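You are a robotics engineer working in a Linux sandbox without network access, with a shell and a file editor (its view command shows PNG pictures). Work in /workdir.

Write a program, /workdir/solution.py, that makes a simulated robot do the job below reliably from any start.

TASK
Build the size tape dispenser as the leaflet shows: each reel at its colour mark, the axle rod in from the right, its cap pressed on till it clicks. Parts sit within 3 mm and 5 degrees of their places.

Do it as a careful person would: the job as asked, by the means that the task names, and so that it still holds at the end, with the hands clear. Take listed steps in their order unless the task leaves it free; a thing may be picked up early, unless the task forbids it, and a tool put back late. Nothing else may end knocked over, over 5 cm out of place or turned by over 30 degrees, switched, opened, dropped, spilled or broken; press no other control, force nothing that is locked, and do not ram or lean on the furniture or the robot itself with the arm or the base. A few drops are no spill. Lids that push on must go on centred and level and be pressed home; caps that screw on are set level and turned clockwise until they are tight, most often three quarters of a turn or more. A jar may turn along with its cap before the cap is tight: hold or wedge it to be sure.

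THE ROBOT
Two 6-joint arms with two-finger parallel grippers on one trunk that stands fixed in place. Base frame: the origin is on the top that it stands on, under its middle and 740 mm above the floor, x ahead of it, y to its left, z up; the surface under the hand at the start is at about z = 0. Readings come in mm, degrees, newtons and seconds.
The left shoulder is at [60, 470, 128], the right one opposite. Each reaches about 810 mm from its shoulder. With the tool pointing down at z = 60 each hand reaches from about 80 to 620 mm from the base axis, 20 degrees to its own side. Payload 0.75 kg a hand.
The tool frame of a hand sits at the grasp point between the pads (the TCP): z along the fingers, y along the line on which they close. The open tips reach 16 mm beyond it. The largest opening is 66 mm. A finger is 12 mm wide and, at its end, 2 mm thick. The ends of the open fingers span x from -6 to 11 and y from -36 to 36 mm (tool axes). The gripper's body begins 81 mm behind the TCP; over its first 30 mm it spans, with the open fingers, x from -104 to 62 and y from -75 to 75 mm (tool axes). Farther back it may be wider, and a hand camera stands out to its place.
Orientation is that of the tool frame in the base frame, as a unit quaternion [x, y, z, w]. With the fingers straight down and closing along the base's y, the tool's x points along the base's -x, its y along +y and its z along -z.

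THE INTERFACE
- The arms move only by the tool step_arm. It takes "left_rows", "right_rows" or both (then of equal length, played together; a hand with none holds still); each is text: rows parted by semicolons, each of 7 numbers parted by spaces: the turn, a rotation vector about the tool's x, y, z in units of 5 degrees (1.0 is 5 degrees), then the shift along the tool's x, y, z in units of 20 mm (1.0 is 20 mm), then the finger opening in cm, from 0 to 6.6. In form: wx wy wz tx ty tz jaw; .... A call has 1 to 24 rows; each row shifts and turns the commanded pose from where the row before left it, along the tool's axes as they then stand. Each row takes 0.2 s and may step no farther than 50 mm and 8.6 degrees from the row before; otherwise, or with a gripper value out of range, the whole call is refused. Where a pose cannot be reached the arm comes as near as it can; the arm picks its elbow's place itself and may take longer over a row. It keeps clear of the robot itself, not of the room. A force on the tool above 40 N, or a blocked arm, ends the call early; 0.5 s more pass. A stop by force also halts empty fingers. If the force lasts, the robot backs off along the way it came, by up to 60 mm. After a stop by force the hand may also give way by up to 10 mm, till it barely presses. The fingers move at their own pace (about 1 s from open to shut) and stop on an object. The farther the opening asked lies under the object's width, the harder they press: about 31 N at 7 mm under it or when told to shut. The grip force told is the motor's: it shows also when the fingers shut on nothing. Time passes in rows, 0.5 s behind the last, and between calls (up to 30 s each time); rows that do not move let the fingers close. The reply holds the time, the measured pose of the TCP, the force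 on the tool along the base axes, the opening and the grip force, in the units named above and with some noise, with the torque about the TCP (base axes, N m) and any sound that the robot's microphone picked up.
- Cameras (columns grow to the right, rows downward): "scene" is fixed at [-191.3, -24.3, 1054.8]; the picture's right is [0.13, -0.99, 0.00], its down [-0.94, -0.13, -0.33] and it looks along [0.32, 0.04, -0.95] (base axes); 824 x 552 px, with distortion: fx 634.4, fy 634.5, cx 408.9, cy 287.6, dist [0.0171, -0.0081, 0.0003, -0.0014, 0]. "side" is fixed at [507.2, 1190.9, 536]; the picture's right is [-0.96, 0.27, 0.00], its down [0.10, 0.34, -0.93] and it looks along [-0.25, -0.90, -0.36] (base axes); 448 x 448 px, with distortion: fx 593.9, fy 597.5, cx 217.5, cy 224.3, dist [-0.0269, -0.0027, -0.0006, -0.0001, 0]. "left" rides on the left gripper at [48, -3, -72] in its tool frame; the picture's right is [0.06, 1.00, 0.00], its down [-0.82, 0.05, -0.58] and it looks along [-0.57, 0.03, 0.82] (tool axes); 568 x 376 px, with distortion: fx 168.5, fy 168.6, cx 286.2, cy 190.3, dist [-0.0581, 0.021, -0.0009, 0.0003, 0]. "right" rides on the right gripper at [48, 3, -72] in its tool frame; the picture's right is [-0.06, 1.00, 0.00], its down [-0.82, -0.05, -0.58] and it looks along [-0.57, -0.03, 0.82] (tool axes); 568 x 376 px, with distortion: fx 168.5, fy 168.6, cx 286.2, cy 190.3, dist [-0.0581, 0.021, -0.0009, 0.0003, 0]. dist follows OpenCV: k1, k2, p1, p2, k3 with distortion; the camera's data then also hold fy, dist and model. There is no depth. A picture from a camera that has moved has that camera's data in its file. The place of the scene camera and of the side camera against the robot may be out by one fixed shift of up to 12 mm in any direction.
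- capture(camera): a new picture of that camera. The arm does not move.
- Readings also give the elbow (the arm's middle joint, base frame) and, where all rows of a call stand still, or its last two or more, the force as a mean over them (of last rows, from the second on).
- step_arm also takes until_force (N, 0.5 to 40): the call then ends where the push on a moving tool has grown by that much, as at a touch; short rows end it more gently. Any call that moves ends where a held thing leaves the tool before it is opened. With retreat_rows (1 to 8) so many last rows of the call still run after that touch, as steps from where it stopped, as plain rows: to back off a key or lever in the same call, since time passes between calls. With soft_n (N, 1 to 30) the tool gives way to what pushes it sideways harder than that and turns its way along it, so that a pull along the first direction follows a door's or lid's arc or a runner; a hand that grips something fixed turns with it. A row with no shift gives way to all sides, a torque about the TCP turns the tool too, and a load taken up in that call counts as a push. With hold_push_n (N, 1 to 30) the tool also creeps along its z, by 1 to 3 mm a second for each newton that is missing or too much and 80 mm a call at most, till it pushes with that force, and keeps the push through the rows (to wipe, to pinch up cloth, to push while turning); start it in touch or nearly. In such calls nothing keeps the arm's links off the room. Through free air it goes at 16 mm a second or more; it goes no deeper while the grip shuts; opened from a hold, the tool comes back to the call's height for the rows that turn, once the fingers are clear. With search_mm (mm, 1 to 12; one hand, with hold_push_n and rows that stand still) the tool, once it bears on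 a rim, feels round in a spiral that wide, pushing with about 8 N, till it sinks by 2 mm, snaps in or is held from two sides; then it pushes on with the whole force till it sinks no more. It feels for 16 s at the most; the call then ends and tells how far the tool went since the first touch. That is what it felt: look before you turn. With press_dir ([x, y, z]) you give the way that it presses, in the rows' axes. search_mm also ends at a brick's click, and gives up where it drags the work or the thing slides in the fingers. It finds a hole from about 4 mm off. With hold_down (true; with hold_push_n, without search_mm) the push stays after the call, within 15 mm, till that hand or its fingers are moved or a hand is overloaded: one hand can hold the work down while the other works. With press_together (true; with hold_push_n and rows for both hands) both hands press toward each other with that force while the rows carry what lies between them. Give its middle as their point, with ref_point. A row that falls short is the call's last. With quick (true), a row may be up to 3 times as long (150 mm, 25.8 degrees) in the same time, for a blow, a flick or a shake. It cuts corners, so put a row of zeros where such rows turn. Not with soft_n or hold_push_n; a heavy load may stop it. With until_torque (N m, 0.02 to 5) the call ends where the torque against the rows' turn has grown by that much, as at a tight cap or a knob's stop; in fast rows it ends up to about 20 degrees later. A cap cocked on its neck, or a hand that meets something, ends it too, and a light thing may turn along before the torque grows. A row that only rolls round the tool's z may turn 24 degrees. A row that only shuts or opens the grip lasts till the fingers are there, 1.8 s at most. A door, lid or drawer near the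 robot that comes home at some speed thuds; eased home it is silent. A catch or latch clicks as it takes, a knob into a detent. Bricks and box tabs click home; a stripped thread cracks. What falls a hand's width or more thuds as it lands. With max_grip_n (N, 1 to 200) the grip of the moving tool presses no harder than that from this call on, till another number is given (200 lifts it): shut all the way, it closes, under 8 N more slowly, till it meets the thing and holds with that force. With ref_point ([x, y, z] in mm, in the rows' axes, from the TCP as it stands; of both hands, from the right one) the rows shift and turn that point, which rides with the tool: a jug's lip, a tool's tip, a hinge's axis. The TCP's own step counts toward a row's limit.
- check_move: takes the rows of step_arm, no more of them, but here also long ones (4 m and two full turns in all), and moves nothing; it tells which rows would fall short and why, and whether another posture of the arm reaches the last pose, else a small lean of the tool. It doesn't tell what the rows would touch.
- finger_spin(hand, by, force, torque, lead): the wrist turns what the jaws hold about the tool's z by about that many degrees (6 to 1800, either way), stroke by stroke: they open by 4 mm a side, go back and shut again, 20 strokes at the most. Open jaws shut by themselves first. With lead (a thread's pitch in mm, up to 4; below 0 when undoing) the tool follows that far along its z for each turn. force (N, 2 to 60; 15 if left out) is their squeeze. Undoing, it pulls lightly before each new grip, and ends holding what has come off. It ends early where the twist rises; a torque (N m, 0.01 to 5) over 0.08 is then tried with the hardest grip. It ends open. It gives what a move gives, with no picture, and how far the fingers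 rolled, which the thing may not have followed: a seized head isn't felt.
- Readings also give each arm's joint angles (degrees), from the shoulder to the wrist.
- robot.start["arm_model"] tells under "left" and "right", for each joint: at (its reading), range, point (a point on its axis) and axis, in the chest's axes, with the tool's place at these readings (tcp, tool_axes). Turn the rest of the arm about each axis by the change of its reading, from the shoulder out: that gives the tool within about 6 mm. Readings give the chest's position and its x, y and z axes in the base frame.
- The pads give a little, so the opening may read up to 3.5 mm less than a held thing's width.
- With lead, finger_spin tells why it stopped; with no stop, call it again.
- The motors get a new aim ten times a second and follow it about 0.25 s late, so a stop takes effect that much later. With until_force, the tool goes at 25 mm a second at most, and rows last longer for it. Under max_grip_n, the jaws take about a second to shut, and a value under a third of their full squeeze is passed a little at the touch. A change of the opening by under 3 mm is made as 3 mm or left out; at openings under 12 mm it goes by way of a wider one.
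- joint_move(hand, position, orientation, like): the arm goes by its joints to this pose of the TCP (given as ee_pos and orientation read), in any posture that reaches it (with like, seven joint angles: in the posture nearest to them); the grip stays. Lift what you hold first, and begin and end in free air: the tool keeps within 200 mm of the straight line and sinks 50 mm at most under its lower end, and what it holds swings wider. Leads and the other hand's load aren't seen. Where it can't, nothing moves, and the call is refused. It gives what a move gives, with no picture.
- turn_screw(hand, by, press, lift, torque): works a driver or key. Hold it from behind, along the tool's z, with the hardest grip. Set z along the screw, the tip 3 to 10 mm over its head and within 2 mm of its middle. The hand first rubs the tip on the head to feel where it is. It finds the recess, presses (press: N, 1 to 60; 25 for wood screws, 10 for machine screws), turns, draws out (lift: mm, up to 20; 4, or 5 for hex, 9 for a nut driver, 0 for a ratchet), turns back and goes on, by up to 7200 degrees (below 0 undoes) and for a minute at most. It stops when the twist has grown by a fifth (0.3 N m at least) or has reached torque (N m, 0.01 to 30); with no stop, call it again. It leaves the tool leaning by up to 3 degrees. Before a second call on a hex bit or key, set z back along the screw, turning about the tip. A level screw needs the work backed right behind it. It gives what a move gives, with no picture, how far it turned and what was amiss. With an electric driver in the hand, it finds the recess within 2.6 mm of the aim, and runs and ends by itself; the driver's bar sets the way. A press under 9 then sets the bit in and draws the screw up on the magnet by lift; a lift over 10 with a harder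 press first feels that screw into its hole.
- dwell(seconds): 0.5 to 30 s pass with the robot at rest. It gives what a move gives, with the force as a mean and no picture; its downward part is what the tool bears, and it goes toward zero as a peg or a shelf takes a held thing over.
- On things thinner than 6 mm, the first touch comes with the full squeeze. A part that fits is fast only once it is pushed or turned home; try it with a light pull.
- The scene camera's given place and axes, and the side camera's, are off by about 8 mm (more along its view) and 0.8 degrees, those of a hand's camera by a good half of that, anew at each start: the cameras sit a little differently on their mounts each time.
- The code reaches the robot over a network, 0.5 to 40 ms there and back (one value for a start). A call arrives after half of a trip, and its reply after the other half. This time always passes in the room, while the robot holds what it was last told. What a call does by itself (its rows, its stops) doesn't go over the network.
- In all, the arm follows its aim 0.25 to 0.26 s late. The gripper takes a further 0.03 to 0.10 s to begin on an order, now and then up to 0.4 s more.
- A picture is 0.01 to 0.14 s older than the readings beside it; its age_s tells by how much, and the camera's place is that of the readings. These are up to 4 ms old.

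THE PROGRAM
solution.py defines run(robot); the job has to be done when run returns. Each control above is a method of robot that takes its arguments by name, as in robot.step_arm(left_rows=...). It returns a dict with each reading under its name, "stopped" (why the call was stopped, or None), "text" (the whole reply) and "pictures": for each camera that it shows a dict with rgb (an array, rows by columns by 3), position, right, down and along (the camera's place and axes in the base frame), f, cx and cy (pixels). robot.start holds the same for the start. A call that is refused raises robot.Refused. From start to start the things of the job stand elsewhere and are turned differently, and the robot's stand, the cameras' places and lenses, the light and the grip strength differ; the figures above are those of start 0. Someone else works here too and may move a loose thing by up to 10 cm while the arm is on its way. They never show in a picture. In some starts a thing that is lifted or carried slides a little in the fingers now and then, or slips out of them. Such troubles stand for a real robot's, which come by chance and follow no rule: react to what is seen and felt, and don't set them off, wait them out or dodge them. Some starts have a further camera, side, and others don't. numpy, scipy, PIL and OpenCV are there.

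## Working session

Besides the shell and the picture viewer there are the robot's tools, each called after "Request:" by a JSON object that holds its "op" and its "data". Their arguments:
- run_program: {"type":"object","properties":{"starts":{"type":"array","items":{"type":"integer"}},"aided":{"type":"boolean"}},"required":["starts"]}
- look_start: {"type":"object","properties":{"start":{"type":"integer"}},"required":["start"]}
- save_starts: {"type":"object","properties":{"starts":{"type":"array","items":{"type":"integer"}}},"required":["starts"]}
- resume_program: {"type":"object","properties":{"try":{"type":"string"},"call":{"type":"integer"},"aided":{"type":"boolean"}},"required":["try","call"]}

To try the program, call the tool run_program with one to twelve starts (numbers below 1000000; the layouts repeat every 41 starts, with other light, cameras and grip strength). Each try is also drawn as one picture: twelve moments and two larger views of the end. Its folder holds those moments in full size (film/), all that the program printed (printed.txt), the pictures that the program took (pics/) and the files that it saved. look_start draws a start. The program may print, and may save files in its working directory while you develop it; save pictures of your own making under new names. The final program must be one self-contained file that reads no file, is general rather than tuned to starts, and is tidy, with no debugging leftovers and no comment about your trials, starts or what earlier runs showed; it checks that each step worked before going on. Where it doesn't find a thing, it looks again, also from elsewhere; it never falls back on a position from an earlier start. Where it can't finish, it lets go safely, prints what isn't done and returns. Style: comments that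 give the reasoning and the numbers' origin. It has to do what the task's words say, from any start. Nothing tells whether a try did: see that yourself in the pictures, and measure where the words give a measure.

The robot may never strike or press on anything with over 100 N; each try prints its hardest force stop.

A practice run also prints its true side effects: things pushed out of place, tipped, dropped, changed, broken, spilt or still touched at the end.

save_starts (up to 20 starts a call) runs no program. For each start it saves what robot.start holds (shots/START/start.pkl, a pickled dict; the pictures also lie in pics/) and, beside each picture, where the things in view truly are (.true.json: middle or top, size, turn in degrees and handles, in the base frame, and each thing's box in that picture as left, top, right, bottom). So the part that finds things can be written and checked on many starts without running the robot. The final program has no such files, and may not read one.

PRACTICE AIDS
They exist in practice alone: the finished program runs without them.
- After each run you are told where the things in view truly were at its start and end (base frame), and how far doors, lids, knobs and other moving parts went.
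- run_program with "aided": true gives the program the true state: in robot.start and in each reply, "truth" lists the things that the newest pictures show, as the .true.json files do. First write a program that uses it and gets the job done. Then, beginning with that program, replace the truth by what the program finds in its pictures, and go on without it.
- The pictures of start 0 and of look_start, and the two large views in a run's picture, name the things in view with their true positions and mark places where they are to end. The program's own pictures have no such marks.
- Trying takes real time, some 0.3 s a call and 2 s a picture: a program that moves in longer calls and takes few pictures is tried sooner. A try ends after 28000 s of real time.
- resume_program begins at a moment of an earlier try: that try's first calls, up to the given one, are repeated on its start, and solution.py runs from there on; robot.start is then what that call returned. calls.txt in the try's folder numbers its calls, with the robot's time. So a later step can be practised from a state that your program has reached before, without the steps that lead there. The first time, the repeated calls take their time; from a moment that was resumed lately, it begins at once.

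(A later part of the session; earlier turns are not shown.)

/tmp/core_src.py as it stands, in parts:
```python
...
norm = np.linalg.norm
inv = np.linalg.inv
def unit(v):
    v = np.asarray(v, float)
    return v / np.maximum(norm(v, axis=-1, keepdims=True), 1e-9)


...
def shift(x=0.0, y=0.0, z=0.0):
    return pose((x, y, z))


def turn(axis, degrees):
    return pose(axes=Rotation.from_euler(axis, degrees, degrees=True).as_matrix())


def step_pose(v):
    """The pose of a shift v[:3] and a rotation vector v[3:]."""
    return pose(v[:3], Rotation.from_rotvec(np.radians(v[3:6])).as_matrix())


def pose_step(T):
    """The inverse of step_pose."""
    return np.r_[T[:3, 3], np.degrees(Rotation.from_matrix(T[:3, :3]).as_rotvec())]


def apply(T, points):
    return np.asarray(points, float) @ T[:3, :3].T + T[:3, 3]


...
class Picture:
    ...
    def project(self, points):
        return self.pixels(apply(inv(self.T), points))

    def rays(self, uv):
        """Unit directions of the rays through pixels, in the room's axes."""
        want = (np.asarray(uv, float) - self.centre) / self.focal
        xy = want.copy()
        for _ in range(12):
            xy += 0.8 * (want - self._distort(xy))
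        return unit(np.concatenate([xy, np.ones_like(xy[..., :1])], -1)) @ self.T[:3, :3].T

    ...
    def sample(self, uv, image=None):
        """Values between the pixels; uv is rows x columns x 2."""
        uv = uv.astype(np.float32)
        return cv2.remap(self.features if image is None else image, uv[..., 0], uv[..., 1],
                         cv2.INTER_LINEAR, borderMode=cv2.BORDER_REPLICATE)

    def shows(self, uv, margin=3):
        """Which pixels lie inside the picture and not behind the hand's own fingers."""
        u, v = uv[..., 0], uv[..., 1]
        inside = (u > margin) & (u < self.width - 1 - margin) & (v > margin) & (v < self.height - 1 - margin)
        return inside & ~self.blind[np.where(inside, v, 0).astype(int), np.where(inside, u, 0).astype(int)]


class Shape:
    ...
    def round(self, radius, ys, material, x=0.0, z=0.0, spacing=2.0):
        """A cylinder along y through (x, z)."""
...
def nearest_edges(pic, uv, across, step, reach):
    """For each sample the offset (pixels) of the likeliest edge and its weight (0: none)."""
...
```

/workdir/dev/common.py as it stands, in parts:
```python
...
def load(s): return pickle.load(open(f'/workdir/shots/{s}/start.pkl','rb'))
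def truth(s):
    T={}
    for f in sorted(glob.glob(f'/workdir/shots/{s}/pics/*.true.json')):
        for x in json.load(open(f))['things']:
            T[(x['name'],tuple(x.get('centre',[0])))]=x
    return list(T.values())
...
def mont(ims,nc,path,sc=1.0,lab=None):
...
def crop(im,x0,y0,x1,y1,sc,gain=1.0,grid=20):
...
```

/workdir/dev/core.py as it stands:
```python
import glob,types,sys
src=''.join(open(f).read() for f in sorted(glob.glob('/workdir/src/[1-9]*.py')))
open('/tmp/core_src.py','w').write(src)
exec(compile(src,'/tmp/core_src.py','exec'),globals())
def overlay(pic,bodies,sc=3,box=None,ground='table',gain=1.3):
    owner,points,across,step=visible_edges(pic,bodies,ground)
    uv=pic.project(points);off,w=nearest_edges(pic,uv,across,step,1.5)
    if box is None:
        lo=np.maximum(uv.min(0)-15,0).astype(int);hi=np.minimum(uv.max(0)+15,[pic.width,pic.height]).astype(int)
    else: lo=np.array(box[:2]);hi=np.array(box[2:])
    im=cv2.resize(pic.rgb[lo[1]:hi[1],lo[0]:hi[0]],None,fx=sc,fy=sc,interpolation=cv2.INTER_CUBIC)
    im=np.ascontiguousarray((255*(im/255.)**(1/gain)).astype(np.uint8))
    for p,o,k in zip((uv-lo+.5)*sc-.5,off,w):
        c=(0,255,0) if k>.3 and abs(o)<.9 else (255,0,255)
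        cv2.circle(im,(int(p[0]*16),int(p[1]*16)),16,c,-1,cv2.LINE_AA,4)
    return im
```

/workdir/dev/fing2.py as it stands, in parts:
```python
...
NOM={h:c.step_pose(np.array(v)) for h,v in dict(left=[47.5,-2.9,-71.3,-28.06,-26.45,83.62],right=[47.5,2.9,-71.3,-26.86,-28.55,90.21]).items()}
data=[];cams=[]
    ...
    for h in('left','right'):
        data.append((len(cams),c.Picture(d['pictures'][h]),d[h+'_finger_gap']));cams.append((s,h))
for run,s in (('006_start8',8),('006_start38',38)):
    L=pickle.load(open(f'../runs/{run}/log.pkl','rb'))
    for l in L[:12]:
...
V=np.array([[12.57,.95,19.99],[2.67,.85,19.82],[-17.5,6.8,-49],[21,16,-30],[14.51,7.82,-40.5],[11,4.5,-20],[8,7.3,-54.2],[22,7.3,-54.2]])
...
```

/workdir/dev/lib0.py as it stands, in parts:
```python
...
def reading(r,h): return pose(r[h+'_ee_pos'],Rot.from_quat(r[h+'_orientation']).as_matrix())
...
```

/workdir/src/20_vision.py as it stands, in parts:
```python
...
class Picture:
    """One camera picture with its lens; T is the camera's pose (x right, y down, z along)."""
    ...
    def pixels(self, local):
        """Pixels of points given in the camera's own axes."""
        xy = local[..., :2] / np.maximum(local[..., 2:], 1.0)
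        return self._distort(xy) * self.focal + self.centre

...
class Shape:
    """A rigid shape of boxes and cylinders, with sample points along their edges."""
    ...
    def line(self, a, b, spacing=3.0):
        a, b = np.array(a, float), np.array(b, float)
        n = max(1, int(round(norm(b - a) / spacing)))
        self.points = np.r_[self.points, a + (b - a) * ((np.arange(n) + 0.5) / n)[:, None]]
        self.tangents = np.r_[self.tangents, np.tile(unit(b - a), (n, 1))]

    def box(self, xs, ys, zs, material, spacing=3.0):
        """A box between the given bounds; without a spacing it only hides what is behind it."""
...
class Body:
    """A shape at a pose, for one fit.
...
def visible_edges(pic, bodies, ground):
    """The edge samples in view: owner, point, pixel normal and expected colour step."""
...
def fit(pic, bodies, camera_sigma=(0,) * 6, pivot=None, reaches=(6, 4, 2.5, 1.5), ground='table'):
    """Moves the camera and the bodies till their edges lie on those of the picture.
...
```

View /workdir/v/a.png

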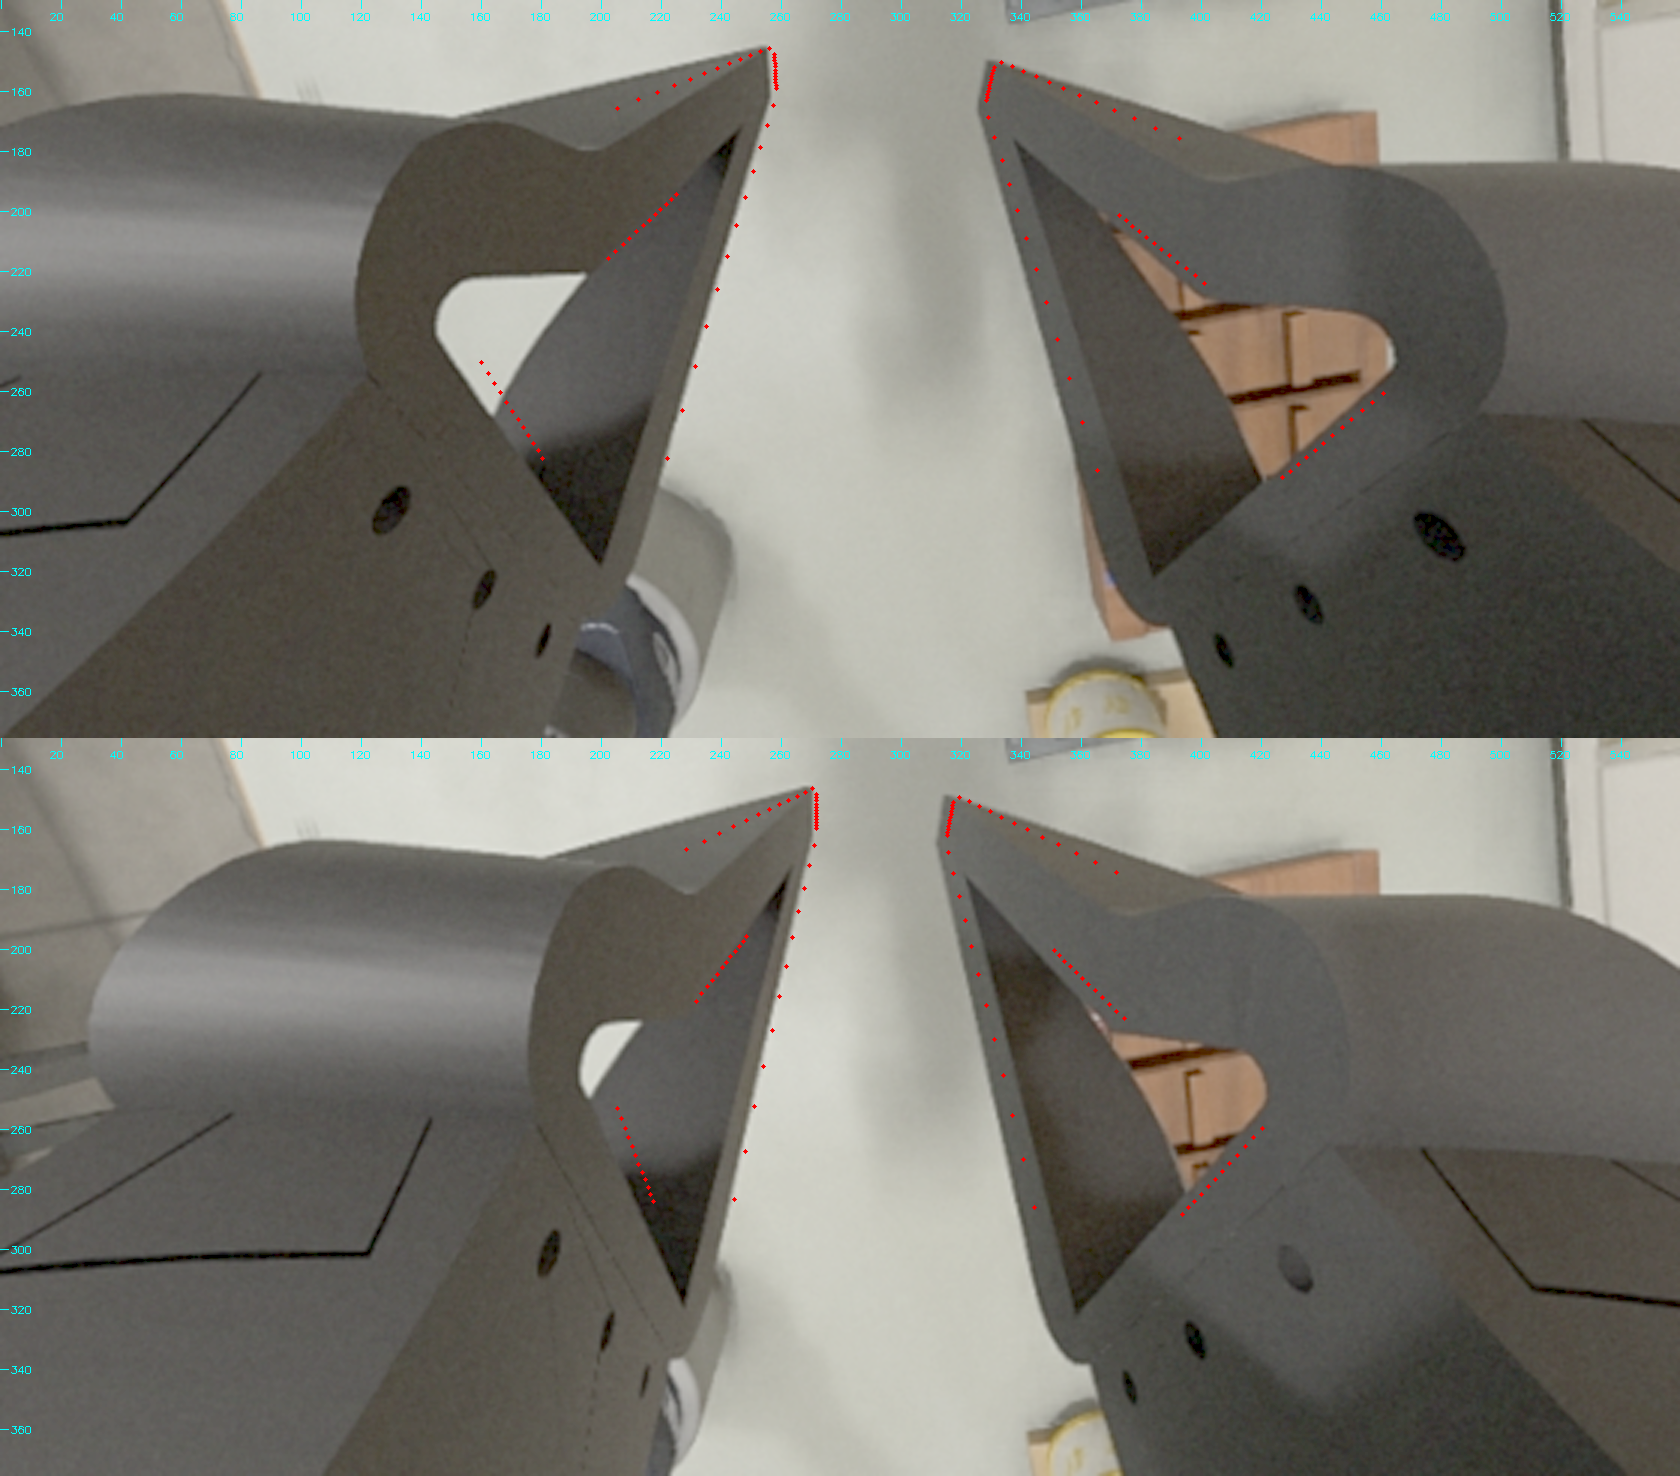

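```bash
cd /workdir/dev; cat > fing3.py <<'E'
exec(open('fing2.py').read().split("V=np.array")[0])
import scipy.sparse as sp
# manual line points in pictures 80 (66) and 82 (40), 83 (24)
def q(X,Y,off): return (X/3-.5,(Y-off)/3+130-.5)
M={ 'tip':[(80,-1,600,696,645),(80,-1,600,703,692),(80,1,600,1056,664),(80,1,600,1042,712),(82,-1,1338,767,1385),(82,-1,1338,770,1433),(82,1,1338,987,1398),(82,1,1338,978,1447)],
 'far':[(80,-1,600,703,692),(80,-1,600,515,1160),(80,1,600,1042,712),(80,1,600,1215,1170),(82,-1,1338,770,1433),(82,-1,1338,632,1900),(82,1,1338,978,1447),(82,1,1338,1103,1900)],
 'out':[(80,-1,600,696,645),(80,-1,600,310,712),(80,1,600,1056,664),(80,1,600,1470,773),(82,-1,1338,767,1385),(82,-1,1338,455,1454),(82,1,1338,987,1398),(82,1,1338,1340,1502)],
 'win':[(80,-1,600,438,862),(80,-1,600,572,775),(80,1,600,1338,899),(80,1,600,1155,785),(82,1,1338,1208,1635),(82,1,1338,1105,1552)],
 'bot':[(80,-1,600,192,930),(80,-1,600,350,1063),(80,1,600,1615,988),(80,1,600,1395,1110),(82,-1,1338,440,1678),(82,-1,1338,495,1755),(82,1,1338,1390,1705),(82,1,1338,1265,1818)],
 'top':[(80,-1,600,438,862),(80,-1,600,250,867),(80,1,600,1338,899),(80,1,600,1560,921),(82,-1,1338,585,1611),(82,-1,1338,480,1614),(82,1,1338,1208,1635),(82,1,1338,1340,1649)],
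 'hump':[(82,-1,1338,440,1453),(82,-1,1338,220,1433),(82,1,1338,1380,1502),(82,1,1338,1600,1500),(80,1,600,1520,772),(80,1,600,1670,769),(80,-1,600,20,688),(80,-1,600,200,703)]}
T=NOM['left'].copy();T[:3,3]=[46.88,-5.74,-71.33]
segs={}
for n,pts in M.items():
    O=[];D=[]
    for i,s,off,X,Y in pts:
        k,p,g=data[i];p.T=T;d=p.rays(np.array([q(X,Y,off)]))[0];o=T[:3,3].copy()
        o[1]=s*o[1]-g/2;d[1]*=s;O.append(o);D.append(d)
    O=np.array(O);D=np.array(D)
    init=dict(tip=[12.57,.95,20,2.67,.85,19.8],far=[2.67,.85,19.8,-15,7,-47],out=[12.57,.95,20,21,16,-30],win=[14.5,7.8,-40.5,11,4.5,-20],bot=[22,7.3,-54.2,8,7.3,-54.2],top=[14.5,7.8,-40.5,22,7,-47],hump=[29,8,-45,29,20,-45])[n]
    def f(x):
        a,b=x[:3],x[3:];nn=np.cross(D,c.unit(b-a));nn=c.unit(nn)
        return np.r_[((O-a)*nn).sum(1),(x-init)*0.01]
    r=least_squares(f,init);segs[n]=r.x.reshape(2,3);print(n,r.x,np.abs(r.fun[:len(O)]).max())
pickle.dump(segs,open('segs0.pkl','wb'))
E
python3 fing3.py
```

```text
tip [12.52  1.3  21.14  2.63  1.12 20.73] 0.4888737358240576
far [  1.6    1.35  20.19 -19.7    7.   -45.48] 0.3171421873350422
out [ 12.43   1.29  20.11  22.83  20.92 -27.57] 0.19574714064889065
win [ 14.86   7.26 -40.45  10.     6.07 -20.15] 0.16557911429369465
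bot [ 21.96   7.95 -53.97   8.     7.26 -54.31] 0.24955195482476178
top [ 16.94   1.86 -42.52  21.81   5.74 -48.05] 0.04884602802722071
hump [ 39.17  13.67 -57.53  37.31  24.32 -54.21] 0.08420692915179728
```

```bash
cd /workdir/dev; cat > fing4.py <<'E'
exec(open('fing2.py').read().split("V=np.array")[0])
import scipy.sparse as sp, itertools
from scipy.sparse.linalg import spsolve
# name: ends, number of samples, which way is bright (a direction in tool axes for the + finger)
S=dict(tip=([[11.5,1.1,20.2],[3.7,1.0,20.0]],5,[0,-1,0]),far=([[1.4,1.3,17],[-17.5,6.5,-43]],24,[0,-1,0]),out=([[12.9,2.1,18],[21,17.5,-19.5]],16,[1,0,0.3]),
 win=([[14.3,7.2,-39],[11.8,6.4,-29]],6,[-1,0,0]),bot=([[21,7.6,-54.2],[13,7.6,-54.2]],8,[0,0,1]),top=([[15.5,7.3,-41.5],[20.5,7.5,-46.2]],8,[-1,0,-1]),hump=([[29,14,-46],[29,24,-46]],8,[1,0,.6]))
names=list(S);V=np.array([S[n][0] for n in names],float)
p=data[82][1];T=NOM['left'].copy();T[:3,3]=[46.88,-5.74,-71.33];p.T=T
d=p.rays(np.array([[330/3,(1443-1338)/3+130]]))[0];t=(29-T[0,3])/d[0];V[-1,:,2]=T[2,3]+t*d[2];print(V[-1])
def samples(V,g):
    P=[];Tn=[];B=[];I=[];W=[];SS=[]
    for s in(-1,1):
        for i,n in enumerate(names):
            if n in('win',) and g<50: continue
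            if n in('bot','top') and g<35: continue
            t=np.linspace(0,1,S[n][1]);m=np.array([1,s,1])
            P.append((V[i,0]+(V[i,1]-V[i,0])*t[:,None]+[0,g/2,0])*m);Tn.append(np.tile((V[i,1]-V[i,0])*m,(len(t),1)));B.append(np.tile(np.array(S[n][2])*m,(len(t),1)));I+=[i]*len(t);W+=list(t);SS+=[s]*len(t)
    return np.concatenate(P),c.unit(np.concatenate(Tn)),np.concatenate(B),np.array(I),np.array(W),np.array(SS)
def meas(p,P,Tn,B,reach):
    uv=p.project(P);al=c.unit(p.project(P+0.1*Tn)-uv);ac=np.c_[-al[:,1],al[:,0]]
    ac*=np.sign(((p.project(P+.1*B)-uv)*ac).sum(1))[:,None]
    o,w=c.nearest_edges(p,uv,ac,np.tile([50.,0,0],(len(P),1)),reach)
    return uv,ac,o,w*p.shows(uv)
X=np.zeros((len(cams),6))
def cam(k,x): return c.shift(*x[:3])@NOM[cams[k][1]]@c.step_pose(np.r_[0,0,0,x[3:]])
from scipy.ndimage import distance_transform_edt as edt
for k,p,g in data[:80]:
    P,Tn,B,I,W,SS=samples(V,g);p.T=cam(k,np.zeros(6))
    uv=p.project(P);al=c.unit(p.project(P+0.1*Tn)-uv);ac=np.c_[-al[:,1],al[:,0]];ac*=np.sign(((p.project(P+.1*B)-uv)*ac).sum(1))[:,None]
    G=np.array(list(itertools.product(np.arange(-9,9.1,1),np.arange(-9,9.1,1),np.arange(-9,9.1,1))))+[-4.5,0,-3.5]*np.array([-1,0,-1])*1.0
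    U=p.project(P[None]-G[:,None]);lum=np.log(cv2.GaussianBlur(p.features[...,0],(0,0),1.5)+8)
    sc=np.clip(p.sample(U+3*ac,lum)-p.sample(U-3*ac,lum),-1,0.7).sum(1)
    X[k,:3]=G[sc.argmax()]
print(X.mean(0),X.std(0))
for it,reach in enumerate([6,5,4,3,2,2,1.5,1.5,1.5,1.5]):
    rows=[];nv=V.size;N=nv+X.size;H=np.zeros((N,N));b=np.zeros(N);res=[];ri=[]
    for k,p,g in data:
        P,Tn,B,I,W,SS=samples(V,g);p.T=cam(k,X[k]);uv,ac,o,w=meas(p,P,Tn,B,reach)
        w=w/(1+(o/max(reach/3,.4))**2)**2/0.5**2
        sl=np.stack([((p.project(P+.01*e)-uv)*ac).sum(1)*100 for e in np.eye(3)],1)
        J=np.zeros((len(P),nv+6));n=np.arange(len(P))
        for e,ww in((0,1-W),(1,W)):
            for a in range(3): J[n,I*6+e*3+a]=sl[:,a]*ww*(SS if a==1 else 1)
        for a in range(6):
            dx=np.zeros(6);dx[a]=.01;p.T=cam(k,X[k]+dx);J[:,nv+a]=((p.project(P)-uv)*ac).sum(1)*100
        idx=np.r_[np.arange(nv),nv+6*k+np.arange(6)]
        H[np.ix_(idx,idx)]+=(J.T*w)@J;b[idx]+=(J.T*w)@o;res+=list(o[w>.3]);ri+=list(I[w>.3])
    pr=np.tile([3,3,3,.3,.3,.3],len(cams))**-2.
    H[np.arange(nv,N),np.arange(nv,N)]+=pr;b[nv:]-=pr*X.ravel()
    H[np.arange(nv),np.arange(nv)]+=0.002 if it else 0.002
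    for i in range(len(names)):
        t=c.unit(V[i,1]-V[i,0])
        for e in(0,1): j=i*6+e*3;H[j:j+3,j:j+3]+=0.05*np.outer(t,t)
        # keep the segment's length and place along itself tied to the others
        z=np.zeros(N);z[i*6:i*6+3]=t;z[i*6+3:i*6+6]=-t;H+=100*np.outer(z,z)
        z=np.zeros(N);z[i*6:i*6+3]=t
        for a in range(3): z[nv+a::6]=-t[a]/len(cams)
        H+=100*np.outer(z,z)
    for a in(0,2):
        z=np.zeros(N);z[nv-6+a]=1;z[nv-3+a]=-1;H+=1e4*np.outer(z,z);b-=1e4*z*(V[-1,0,a]-V[-1,1,a])
    dx=np.linalg.solve(H,b);V+=dx[:nv].reshape(V.shape);X+=dx[nv:].reshape(X.shape)
    res=np.array(res);ri=np.array(ri)
    print(it,len(res),np.round([np.median(np.abs(res[ri==i])) for i in range(len(names))],2),X.mean(0),X.std(0))
for n,v in zip(names,V): print(n,v.round(2).tolist())
print(X[0::2].mean(0),X[1::2].mean(0),np.abs(X).max(0))
pickle.dump((V,X,cams),open('fing.pkl','wb'))
ims=[]
for i in (3,20,82,83):
    k,p,g=data[i];p.T=cam(k,X[k]);im=crop(p.rgb,0,130,560,376,2,2.2,0)
    for u in p.project(samples(V,g)[0]): cv2.circle(im,(int((u[0]+.5)*2),int((u[1]-130+.5)*2)),1,(255,0,0),-1)
    ims.append(im)
mont(ims,2,'a.png',0.8)
E
time python3 fing4.py
```

```text
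[[ 29.    14.   -39.67]
 [ 29.    24.   -39.67]]
[4.79 0.05 1.27 0.   0.   0.  ] [4.16 2.92 4.58 0.   0.   0.  ]
0 12563 [0.73 0.88 1.12 0.94 1.39 1.33 1.05] [ 0.14 -0.15  0.01  0.    0.16 -0.  ] [4.26 2.99 4.81 0.28 0.21 0.2 ]
1 13447 [0.18 0.18 0.14 0.23 0.29 0.32 0.78] [ 0.   -0.13  0.01 -0.    0.14 -0.  ] [4.26 2.94 4.88 0.3  0.23 0.24]
2 13461 [0.19 0.16 0.1  0.18 0.19 0.18 0.69] [ 0.   -0.13  0.01 -0.    0.13 -0.01] [4.26 2.93 4.89 0.3  0.24 0.26]
3 13316 [0.21 0.16 0.09 0.16 0.17 0.16 0.59] [ 0.   -0.13  0.01 -0.    0.13 -0.01] [4.26 2.93 4.89 0.3  0.23 0.26]
4 13052 [0.2  0.16 0.09 0.16 0.16 0.14 0.46] [ 0.   -0.12  0.01 -0.    0.13 -0.01] [4.26 2.92 4.9  0.29 0.23 0.26]
5 13043 [0.21 0.15 0.09 0.15 0.15 0.12 0.45] [ 0.   -0.12  0.01 -0.    0.13 -0.01] [4.26 2.92 4.9  0.29 0.22 0.26]
6 12808 [0.2  0.15 0.09 0.15 0.15 0.12 0.35] [ 0.   -0.1   0.01 -0.    0.12 -0.01] [4.26 2.91 4.9  0.29 0.22 0.26]
7 12788 [0.2  0.15 0.08 0.15 0.14 0.11 0.35] [ 0.   -0.1   0.01 -0.    0.12 -0.01] [4.25 2.91 4.9  0.29 0.21 0.26]
8 12751 [0.2  0.14 0.08 0.14 0.13 0.11 0.36] [ 0.   -0.09  0.01 -0.    0.12 -0.  ] [4.25 2.91 4.9  0.29 0.21 0.26]
9 12723 [0.2  0.14 0.08 0.14 0.12 0.1  0.34] [ 0.   -0.09  0.01 -0.    0.11 -0.  ] [4.25 2.9  4.9  0.28 0.21 0.25]
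tip [[6.82, 0.06, 16.8], [-0.95, -0.02, 16.02]]
far [[-1.25, 0.16, 14.95], [-22.39, 5.87, -44.3]]
out [[9.04, 1.68, 16.8], [16.46, 17.96, -20.48]]
win [[10.06, 6.34, -40.19], [8.03, 5.55, -30.08]]
bot [[16.22, 7.81, -55.04], [8.23, 7.71, -55.06]]
top [[10.79, 6.47, -42.75], [15.46, 7.08, -47.76]]
hump [[23.53, 13.86, -40.3], [23.52, 23.86, -40.3]]
[-0.25  0.07  0.02 -0.04  0.11  0.02] [ 0.25 -0.24 -0.01  0.04  0.12 -0.03] [10.63  7.18 10.52  0.85  0.53  0.76]
real	0m10.600s
user	0m10.145s
sys	0m0.993s
```

View /workdir/v/a.png

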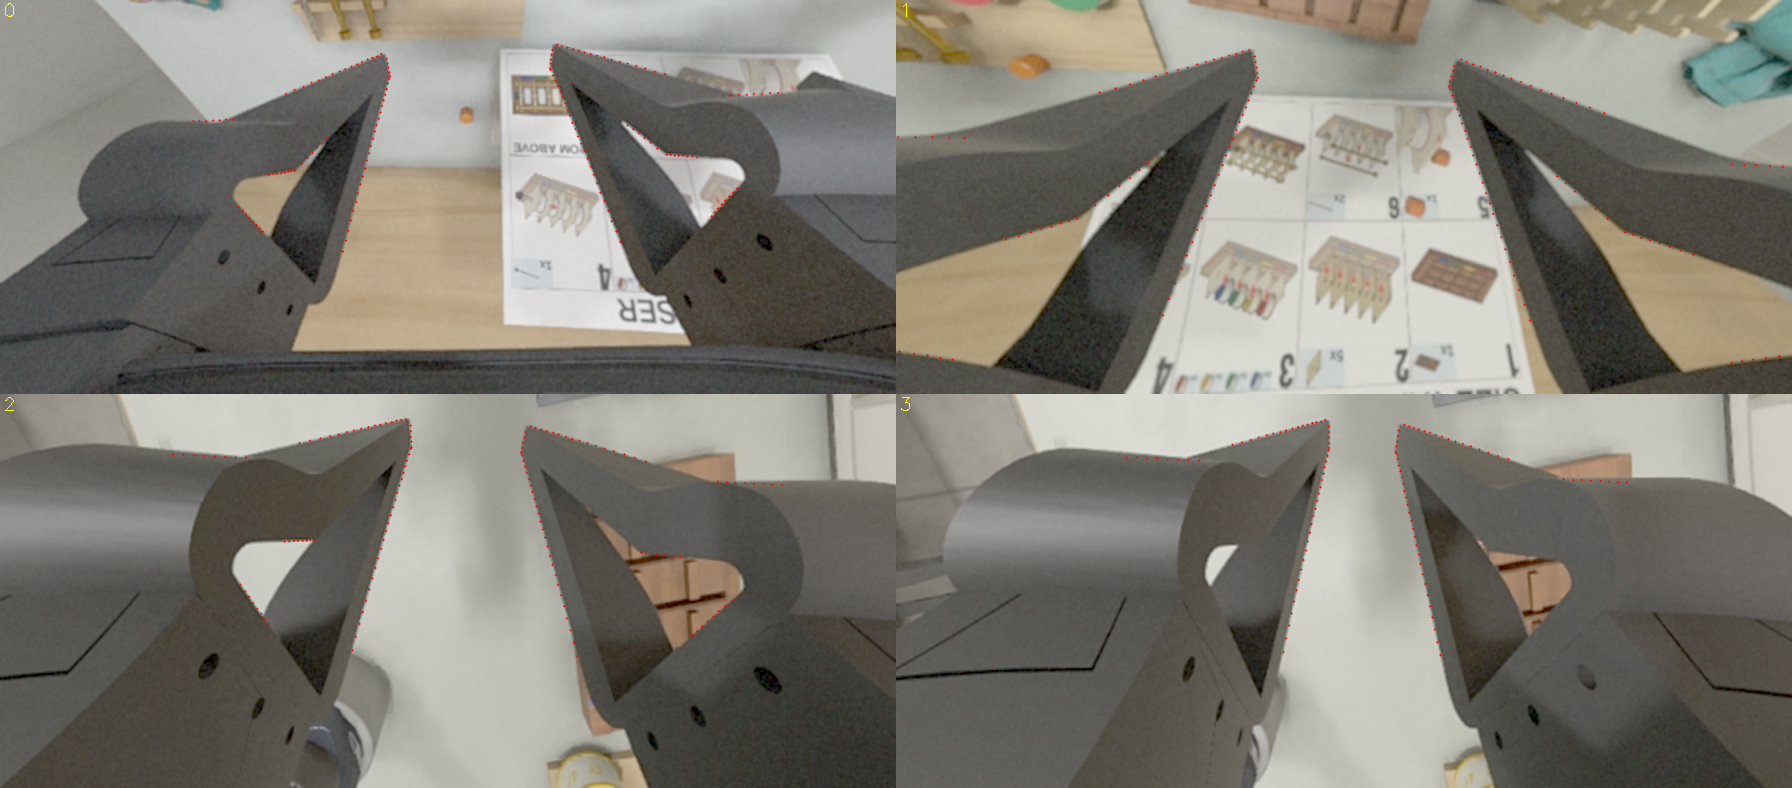

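```bash
cd /workdir/src; cat >> 20_vision.py <<'E'


def search(pic, bodies, camera_sigma=(0,) * 6, pivot=None, ground='table', tries=2500):
    """Like fit, but from far off: random trial poses of the camera and the first body,
    narrowed down on ever sharper copies of the picture. Bodies that sit in the first go along."""
    pivot = pic.T if pivot is None else pivot
    main = bodies[0]
    riders = [i for i, b in enumerate(bodies) if b is main or b.on is main]
    owner, points, across, step = visible_edges(pic, bodies, ground)
    random = np.random.default_rng(0)
    index = random.permutation(np.flatnonzero(np.isin(owner, riders)))[:260]
    if len(index) < 6:
        return fit(pic, bodies, camera_sigma, pivot, ground=ground)
    points, across, step = points[index], across[index], step[index]
    sigma = np.r_[np.array(camera_sigma, float) * (not main.held), main.sigma]

    def moves(trials, T):
        M = np.tile(np.eye(4), (len(trials), 1, 1))
        M[:, :3, :3], M[:, :3, 3] = Rotation.from_rotvec(np.radians(trials[:, 3:])).as_matrix(), trials[:, :3]
        return T @ M @ inv(T)

    def project(trials):
        M = inv(moves(trials[:, :6], pivot) @ pic.T) @ moves(trials[:, 6:], main.T)
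        return pic.pixels(points @ M[:, :3, :3].transpose(0, 2, 1) + M[:, None, :3, 3])

    trials = np.r_[np.zeros((1, 12)), 1.2 * random.normal(size=(tries, 12))]
    # The blur matches the spacing of the trials, in pixels.
    scatter = np.median(norm(project(trials[1:200] * sigma) - pic.project(points), axis=2))
    for width in (0.45, 0.25, 0.14, 0.08, 0.04):
        blur = float(np.clip(0.45 * width * scatter, 0.8, 4.0))
        image = cv2.GaussianBlur(pic.features, (0, 0), blur)
        uv = project(trials * sigma)
        low, high = pic.sample(uv - 1.2 * blur * across, image), pic.sample(uv + 1.2 * blur * across, image)
        light = 95 / (15 + np.maximum(low[..., 0], high[..., 0]))
        strength = ((high - low) * unit(step)).sum(2) * light / np.sqrt(45 * norm(step, axis=1))
        score = np.where(pic.shows(uv, 1), np.clip(strength, -0.2, 0.6), 0.05).mean(1) - 0.001 * (trials ** 2).sum(1)
        best = trials[np.argsort(-score)[:40]]
        trials = np.r_[best, np.repeat(best, 30, 0) + 0.6 * width * random.normal(size=(1200, 12))]
    found = best[:1] * sigma
    camera_move, body_move = moves(found[:, :6], pivot)[0], moves(found[:, 6:], main.T)[0]
    pic.T = camera_move @ pic.T
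    for i, body in enumerate(bodies):
        body.T = (body_move if i in riders else np.eye(4)) @ body.T
        if body.held:
            body.T = camera_move @ body.T
    return fit(pic, bodies, camera_sigma, camera_move @ pivot, (4, 3, 2, 1.5), ground)
E
cat > 30_shapes.py <<'E'


# ---------------------------------------------------------------------------
# The parts, as measured in close pictures. In each part's own axes y runs along
# the dispenser (to the left), x away from the colour marks and z up.
# ---------------------------------------------------------------------------

COLOURS = ('red', 'yellow', 'green', 'blue')


def make_base(H=21.0, C=1.5, F=8.0, W=3.4, X0=-46.5, X1=54.5, L0=-63.0, L1=-49.5, LW=16.5, RX=21.0, RW=3.5, RL=15.0):
    s = Shape()
    s.box((-64, 64), (-110, 110), (0, F - 0.1), 'walnut')
    s.box((X0, X1), (-100, 100), (F - 0.1, F), 'groove', None)
    s.box((-64, X0 - C), (-110, 110), (F, H), 'walnut').box((X1 + C, 64), (-110, 110), (F, H), 'walnut')
    s.box((X0 - C, X0), (-110, 110), (F, H - C), 'walnut', None).box((X1, X1 + C), (-110, 110), (F, H - C), 'walnut', None)
    ys = np.r_[-110, (np.arange(-84, 85, 42)[:, None] + [-W, W]).ravel(), 110].reshape(-1, 2)
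    for y0, y1 in ys:
        s.box((X0, X1), (y0, y1), (F, H - C), 'walnut', None)
        s.box((X0 - C, X1 + C), (y0 + C * (y0 > -110), y1 - C * (y1 < 110)), (H - C, H), 'walnut', None)
    for y in (-110, 110):
        s.line((X0, y, H), (X1, y, H))
    for y in range(-84, 85, 42):
        s.box((X0, X1), (y - W, y + W), (F, H - C), 'groove')
    for colour, y in zip(COLOURS, (63, 21, -21, -63)):
        s.box((L0, L1), (y - LW, y + LW), (H, H + 0.02), colour, 2.0)
        for x in (4 - RX, 4 + RX):
            s.box((x - RW, x + RW), (y - RL, y + RL), (H, 27), 'walnut')
    return s
E
cd ../dev; cat > cal0.py <<'E'
from common import *
import core as c, time
from lib0 import reading
V,X,cams=pickle.load(open('fing.pkl','rb'))
NOM={h:c.step_pose(np.array(v)) for h,v in dict(left=[47.5,-2.9,-71.3,-28.06,-26.45,83.62],right=[47.5,2.9,-71.3,-26.86,-28.55,90.21]).items()}
def mount(s,h):
    x=X[cams.index((s,h))];return c.shift(*x[:3])@NOM[h]@c.step_pose(np.r_[0,0,0,x[3:]])
def blind(p,M,g):
    m=np.zeros(p.blind.shape,np.uint8);Ti=np.linalg.inv(M)
    for s in(-1,1):
        def px(P):
            P=np.array(P,float);P=np.concatenate([np.linspace(a,b,8) for a,b in zip(P,P[1:])]);P[:,1]=s*(P[:,1]+g/2);return p.pixels(c.apply(Ti,P))
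        for P in ([[18,21,-27],[8.6,0.5,17.3],[-1.7,0,16.3],[-25,6.5,-52],[-18,8,-70]],[[23.5,60,-40.3],[23.5,6,-40.3],[-18,8,-70]]):
            u=px(P);edge=-200 if s<0 else 800
            u=np.r_[[[edge,u[0,1]+(60 if P[0][0]==18 else 0)]],u,[[u[-1,0],600],[edge,600]]]
            cv2.fillPoly(m,[np.round(u).astype(np.int32)],1)
    p.blind=cv2.dilate(m,np.ones((7,7),np.uint8))>0
def pics(run,s):
    L=pickle.load(open(f'../runs/{run}/log.pkl','rb'));out=[]
    for l in L:
        if l['cam'] in('left','right'):
            h=l['cam'];p=c.Picture(l['pic']);p.M=mount(s,h);p.tool=reading(l['r'],h);p.T=p.tool@p.M;blind(p,p.M,l['r'][h+'_finger_gap']);p.h=h;p.l=l;out.append(p)
    return out
def tpose(s,name,k=0):
    t=[x for x in truth(s) if name in x['name']][k];return c.shift(*t['centre'][:2])@c.turn('z',t['yaw']+90)
if __name__=='__main__':
  base=c.make_base();R={}
  for run,s in (('005_start3',3),('006_start8',8),('006_start38',38)):
    P=pics(run,s);ims=[];TB=tpose(s,'base')
    for i,p in enumerate(P):
        b=c.Body(base,TB);t=time.time()
        c.search(p,[b],[5,5,5,3,3,3.5],p.tool)
        e=c.pose_step(np.linalg.inv(p.tool)@p.T@np.linalg.inv(p.M))
        R[s,i]=(p.T,b.seen,b.match)
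        if b.seen>100: print(s,i,p.h[0],b.seen,round(b.match,2),e,np.round(p.spread,1),round(time.time()-t,1))
        if b.seen>100 and s==8: ims.append(overlay:=c.overlay(p,[b],1,(0,0,568,376)))
    if s==8: mont(ims[6:18],3,'a.png')
  pickle.dump(R,open('camposes.pkl','wb'))
E
python3 cal0.py | grep -v '^38'
```

```text
3 0 l 725 0.83 [ 0.19  1.35 -0.12  1.03  0.87 -3.19] [0.6 0.5 0.2 0.2 0.3 0.1] 0.8
3 1 l 810 0.78 [-0.35  1.3   0.14  0.84  1.09 -3.45] [0.2 0.2 0.2 0.1 0.2 0.1] 0.7
3 2 l 770 0.74 [ 1.26  2.52  1.39  0.14  0.85 -3.72] [0.1 0.2 0.1 0.2 0.1 0.1] 0.7
3 3 l 504 0.9 [ 0.22 -1.36  0.52  0.66 -1.2  -3.77] [0.2 0.4 0.3 0.3 0.1 0.1] 0.9
3 4 l 581 0.84 [ 0.31 -0.41  0.13  1.13 -1.11 -3.72] [0.1 0.3 0.1 0.2 0.1 0.1] 0.8
3 5 l 447 0.75 [ 0.97  1.13 -2.52 -0.04 -1.2  -4.28] [0.1 0.4 0.3 0.2 0.1 0.1] 0.8
3 6 l 659 0.84 [ 1.37  0.96 -0.13  0.92  0.61 -3.5 ] [0.7 0.5 0.6 0.2 0.3 0.1] 0.9
3 7 l 662 0.82 [ 0.75  1.35 -1.1   0.93  0.94 -3.61] [0.6 0.3 0.9 0.2 0.2 0.1] 0.9
3 8 l 365 0.75 [-1.25  3.    0.11  1.66  0.96 -3.38] [1.1 0.6 1.5 0.3 0.2 0.2] 0.6
3 9 l 660 0.83 [ 0.86  1.31 -1.    0.95  0.77 -3.62] [0.6 0.3 0.9 0.2 0.2 0.1] 0.8
3 10 l 303 0.84 [-3.01  0.48  0.14 -1.26  2.06 -3.47] [1.7 1.3 1.1 0.6 0.8 0.2] 0.5
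3 11 l 281 0.87 [-1.75  0.06 -0.19 -1.33  1.39 -3.66] [0.6 0.6 0.7 0.4 0.6 0.1] 0.5
3 12 l 578 0.87 [ 1.82  1.35 -0.82  0.9   0.75 -3.38] [1.2 0.7 1.2 0.3 0.3 0.1] 0.9
3 13 l 558 0.93 [ 1.27  1.04 -2.21  1.27  0.6  -3.11] [1.8 0.7 1.9 0.2 0.3 0.2] 0.9
3 14 r 331 0.75 [-0.3  -0.68  0.41 -2.14  0.6   0.27] [1.2 0.8 1.4 0.3 0.3 0.2] 0.6
3 15 r 111 0.77 [  3.17  -3.33 -17.29   1.95   0.32   0.76] [3.9 1.6 2.7 0.6 0.8 0.9] 0.2
3 18 r 252 0.74 [ 2.3   2.21 -2.38  0.34 -1.98  0.91] [2.4 2.3 2.  0.5 0.2 0.4] 0.9
3 19 r 252 0.67 [ 2.5   2.13 -0.42 -0.15 -2.17  0.8 ] [2.4 2.6 2.2 0.5 0.2 0.4] 0.9
3 20 r 251 0.76 [ 2.26 -0.63 -4.52  1.05 -1.74  0.53] [3.2 2.9 2.4 0.5 0.2 0.4] 1.0
3 23 r 159 0.85 [-5.78  2.03 -5.54 -0.06  2.97  0.04] [1.6 1.4 3.1 0.7 0.6 0.2] 0.2
3 24 r 464 0.88 [-0.22  2.56  0.28 -0.78 -2.    0.32] [0.2 0.7 0.6 0.3 0.2 0.1] 0.8
3 25 r 504 0.88 [-0.52  2.53  0.45 -0.63 -1.92  0.25] [0.1 0.3 0.2 0.3 0.1 0.1] 0.9
8 0 l 280 0.91 [ -1.23 -11.57   2.85   5.6   -3.03  -2.94] [0.9 0.9 1.5 0.4 0.3 0.2] 0.5
8 1 l 210 0.93 [ -1.88 -11.53   2.29   5.69  -2.9   -3.05] [1.1 1.1 2.  0.5 0.3 0.3] 0.4
8 6 r 216 0.96 [ 2.71 -3.16 -7.95  2.68  3.76 -0.46] [1.8 2.1 3.1 0.7 0.7 0.4] 0.4
8 7 r 189 0.96 [ 0.62 -8.41 -0.75  2.15  1.84 -1.12] [2.  2.3 3.3 0.7 0.8 0.5] 0.3
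8 12 l 150 0.89 [ -1.86  11.4  -12.89  -1.5   -4.47  -7.42] [2.4 2.8 1.8 0.7 0.7 0.3] 0.3
8 13 l 153 0.73 [  1.93  -3.98 -12.74  -5.56  -5.82  -6.84] [2.4 4.2 2.  1.1 0.6 0.3] 0.3
8 14 l 145 0.84 [ -0.03   2.78 -11.83  -3.78  -5.2   -6.94] [2.5 3.7 2.  0.9 0.7 0.3] 0.4
8 15 l 724 0.82 [ 3.13  1.07 -2.08  3.23  4.2  -5.14] [0.5 0.4 0.2 0.2 0.3 0.1] 0.8
8 16 l 756 0.84 [ 2.93  1.44 -1.39  3.07  4.35 -5.21] [0.5 0.4 0.2 0.2 0.3 0.1] 0.9
8 17 l 665 0.81 [-4.02 10.01 -1.36 -0.44  1.4  -8.41] [0.1 0.2 0.1 0.1 0.1 0.1] 0.7
8 18 l 558 0.92 [ 3.   -0.06 -5.26  4.58  3.79 -3.41] [1.2 0.6 0.3 0.2 0.5 0.1] 0.9
8 19 l 674 0.85 [ 1.85 -1.85 -2.27  5.19  0.94 -5.32] [0.4 0.3 0.2 0.2 0.2 0.1] 0.8
8 20 l 549 0.91 [-2.21  2.29 -6.04  0.93 -3.79 -7.24] [0.3 0.6 0.2 0.3 0.2 0.1] 0.9
8 21 l 563 0.9 [-2.43  2.74 -6.12  1.15 -3.7  -7.39] [0.3 0.6 0.2 0.3 0.2 0.1] 0.9
8 22 l 521 0.89 [-2.25  5.07 -7.36  0.12 -3.94 -7.47] [0.2 0.5 0.2 0.2 0.2 0.1] 0.9
8 23 l 632 0.89 [ 0.92 -3.32  1.64  5.22 -2.84 -1.91] [0.4 0.6 0.2 0.3 0.2 0.1] 0.9
8 24 l 583 0.91 [-0.41  3.45 -6.39 -1.49 -3.64 -7.3 ] [0.4 0.5 0.2 0.3 0.2 0.1] 0.8
8 25 l 574 0.88 [-3.66  2.2  -7.18 -1.17 -5.21 -5.73] [0.3 0.5 0.2 0.3 0.2 0.1] 0.8
8 26 l 581 0.89 [-3.96  2.27 -7.47 -1.39 -5.13 -5.58] [0.3 0.5 0.2 0.2 0.2 0.1] 0.8
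8 27 l 695 0.84 [ 3.04  2.94 -1.83  2.72  0.78 -7.75] [0.2 0.2 0.1 0.1 0.2 0.1] 0.8
8 28 l 816 0.86 [-3.55  2.46 -4.33  2.05  0.84 -7.94] [0.3 0.3 0.2 0.2 0.2 0.1] 0.9
8 29 l 617 0.79 [ 0.54  2.62 -1.7  -0.86  5.47 -5.65] [0.3 0.3 0.2 0.2 0.2 0.1] 0.7
8 30 l 650 0.84 [ 2.19 -2.23 -7.22  1.86  4.49 -5.77] [0.3 0.3 0.2 0.2 0.2 0.1] 0.8
8 31 l 659 0.84 [ 1.94 -3.   -8.09  2.11  4.6  -5.79] [0.3 0.3 0.2 0.2 0.2 0.1] 0.8
8 32 l 702 0.87 [-5.44 -0.66 -6.43  3.39  1.09 -7.65] [0.3 0.2 0.2 0.1 0.2 0.1] 0.8
8 33 r 645 0.78 [-2.19  0.1   2.42  2.41 -2.57 -1.1 ] [0.2 0.2 0.2 0.1 0.2 0.1] 0.7
8 34 r 685 0.7 [-2.12 -0.09  2.64  2.4  -2.71 -1.2 ] [0.2 0.2 0.1 0.1 0.2 0.1] 0.7
8 35 r 877 0.85 [ 0.8   3.6   0.13 -0.07 -1.88 -3.6 ] [0.2 0.3 0.2 0.1 0.1 0.1] 0.9
8 36 r 751 0.86 [-1.81 -0.87  4.87  2.42 -2.31  0.24] [0.5 0.3 0.2 0.2 0.3 0.1] 0.8
8 37 r 691 0.83 [-1.85 -1.4   2.43  3.32 -0.15 -1.16] [0.3 0.3 0.1 0.2 0.2 0.1] 0.8
8 38 r 634 0.86 [ 1.83  1.65  4.51  0.81  2.09 -3.24] [0.2 0.5 0.2 0.2 0.1 0.1] 0.9
8 39 r 646 0.86 [ 1.93  1.87  4.61  0.91  2.15 -3.36] [0.2 0.5 0.2 0.2 0.1 0.1] 0.9
8 40 r 617 0.81 [ 2.1   3.23  5.12  0.37  2.05 -3.46] [0.2 0.5 0.2 0.2 0.1 0.1] 0.9
8 41 r 645 0.81 [-0.38 -0.59  2.28  2.38  2.07 -0.1 ] [0.2 0.4 0.2 0.2 0.1 0.1] 0.8
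8 42 r 525 0.81 [-1.64  6.82  5.32 -1.69  1.25 -3.87] [0.3 0.4 0.2 0.2 0.2 0.1] 0.9
8 43 r 494 0.87 [ 1.28  4.9   6.27 -1.33  2.57 -3.09] [0.2 0.2 0.1 0.2 0.2 0.1] 0.8
8 44 r 488 0.86 [ 1.32  4.96  6.28 -1.4   2.45 -3.02] [0.2 0.2 0.1 0.2 0.2 0.1] 0.8
8 45 r 731 0.79 [ 0.65  2.78  2.42  1.68  0.04 -3.91] [0.2 0.2 0.2 0.2 0.1 0.1] 0.8
8 46 r 790 0.88 [ 5.63 -1.07  4.    1.17  0.08 -4.07] [0.2 0.3 0.3 0.1 0.1 0.1] 0.9
8 47 r 693 0.88 [-2.4   0.73  3.19  0.59 -2.75 -2.44] [0.4 0.3 0.2 0.2 0.2 0.1] 0.8
8 48 r 654 0.84 [-2.67 -4.36  6.38  1.79 -2.51 -2.63] [0.2 0.2 0.1 0.1 0.2 0.1] 0.8
8 49 r 672 0.8 [-2.78 -4.19  6.16  2.   -2.27 -2.65] [0.2 0.2 0.1 0.1 0.2 0.1] 0.8
8 50 r 739 0.86 [ 6.21 -2.84  5.77  1.72  0.32 -3.85] [0.1 0.1 0.1 0.1 0.1 0.1] 0.8
```

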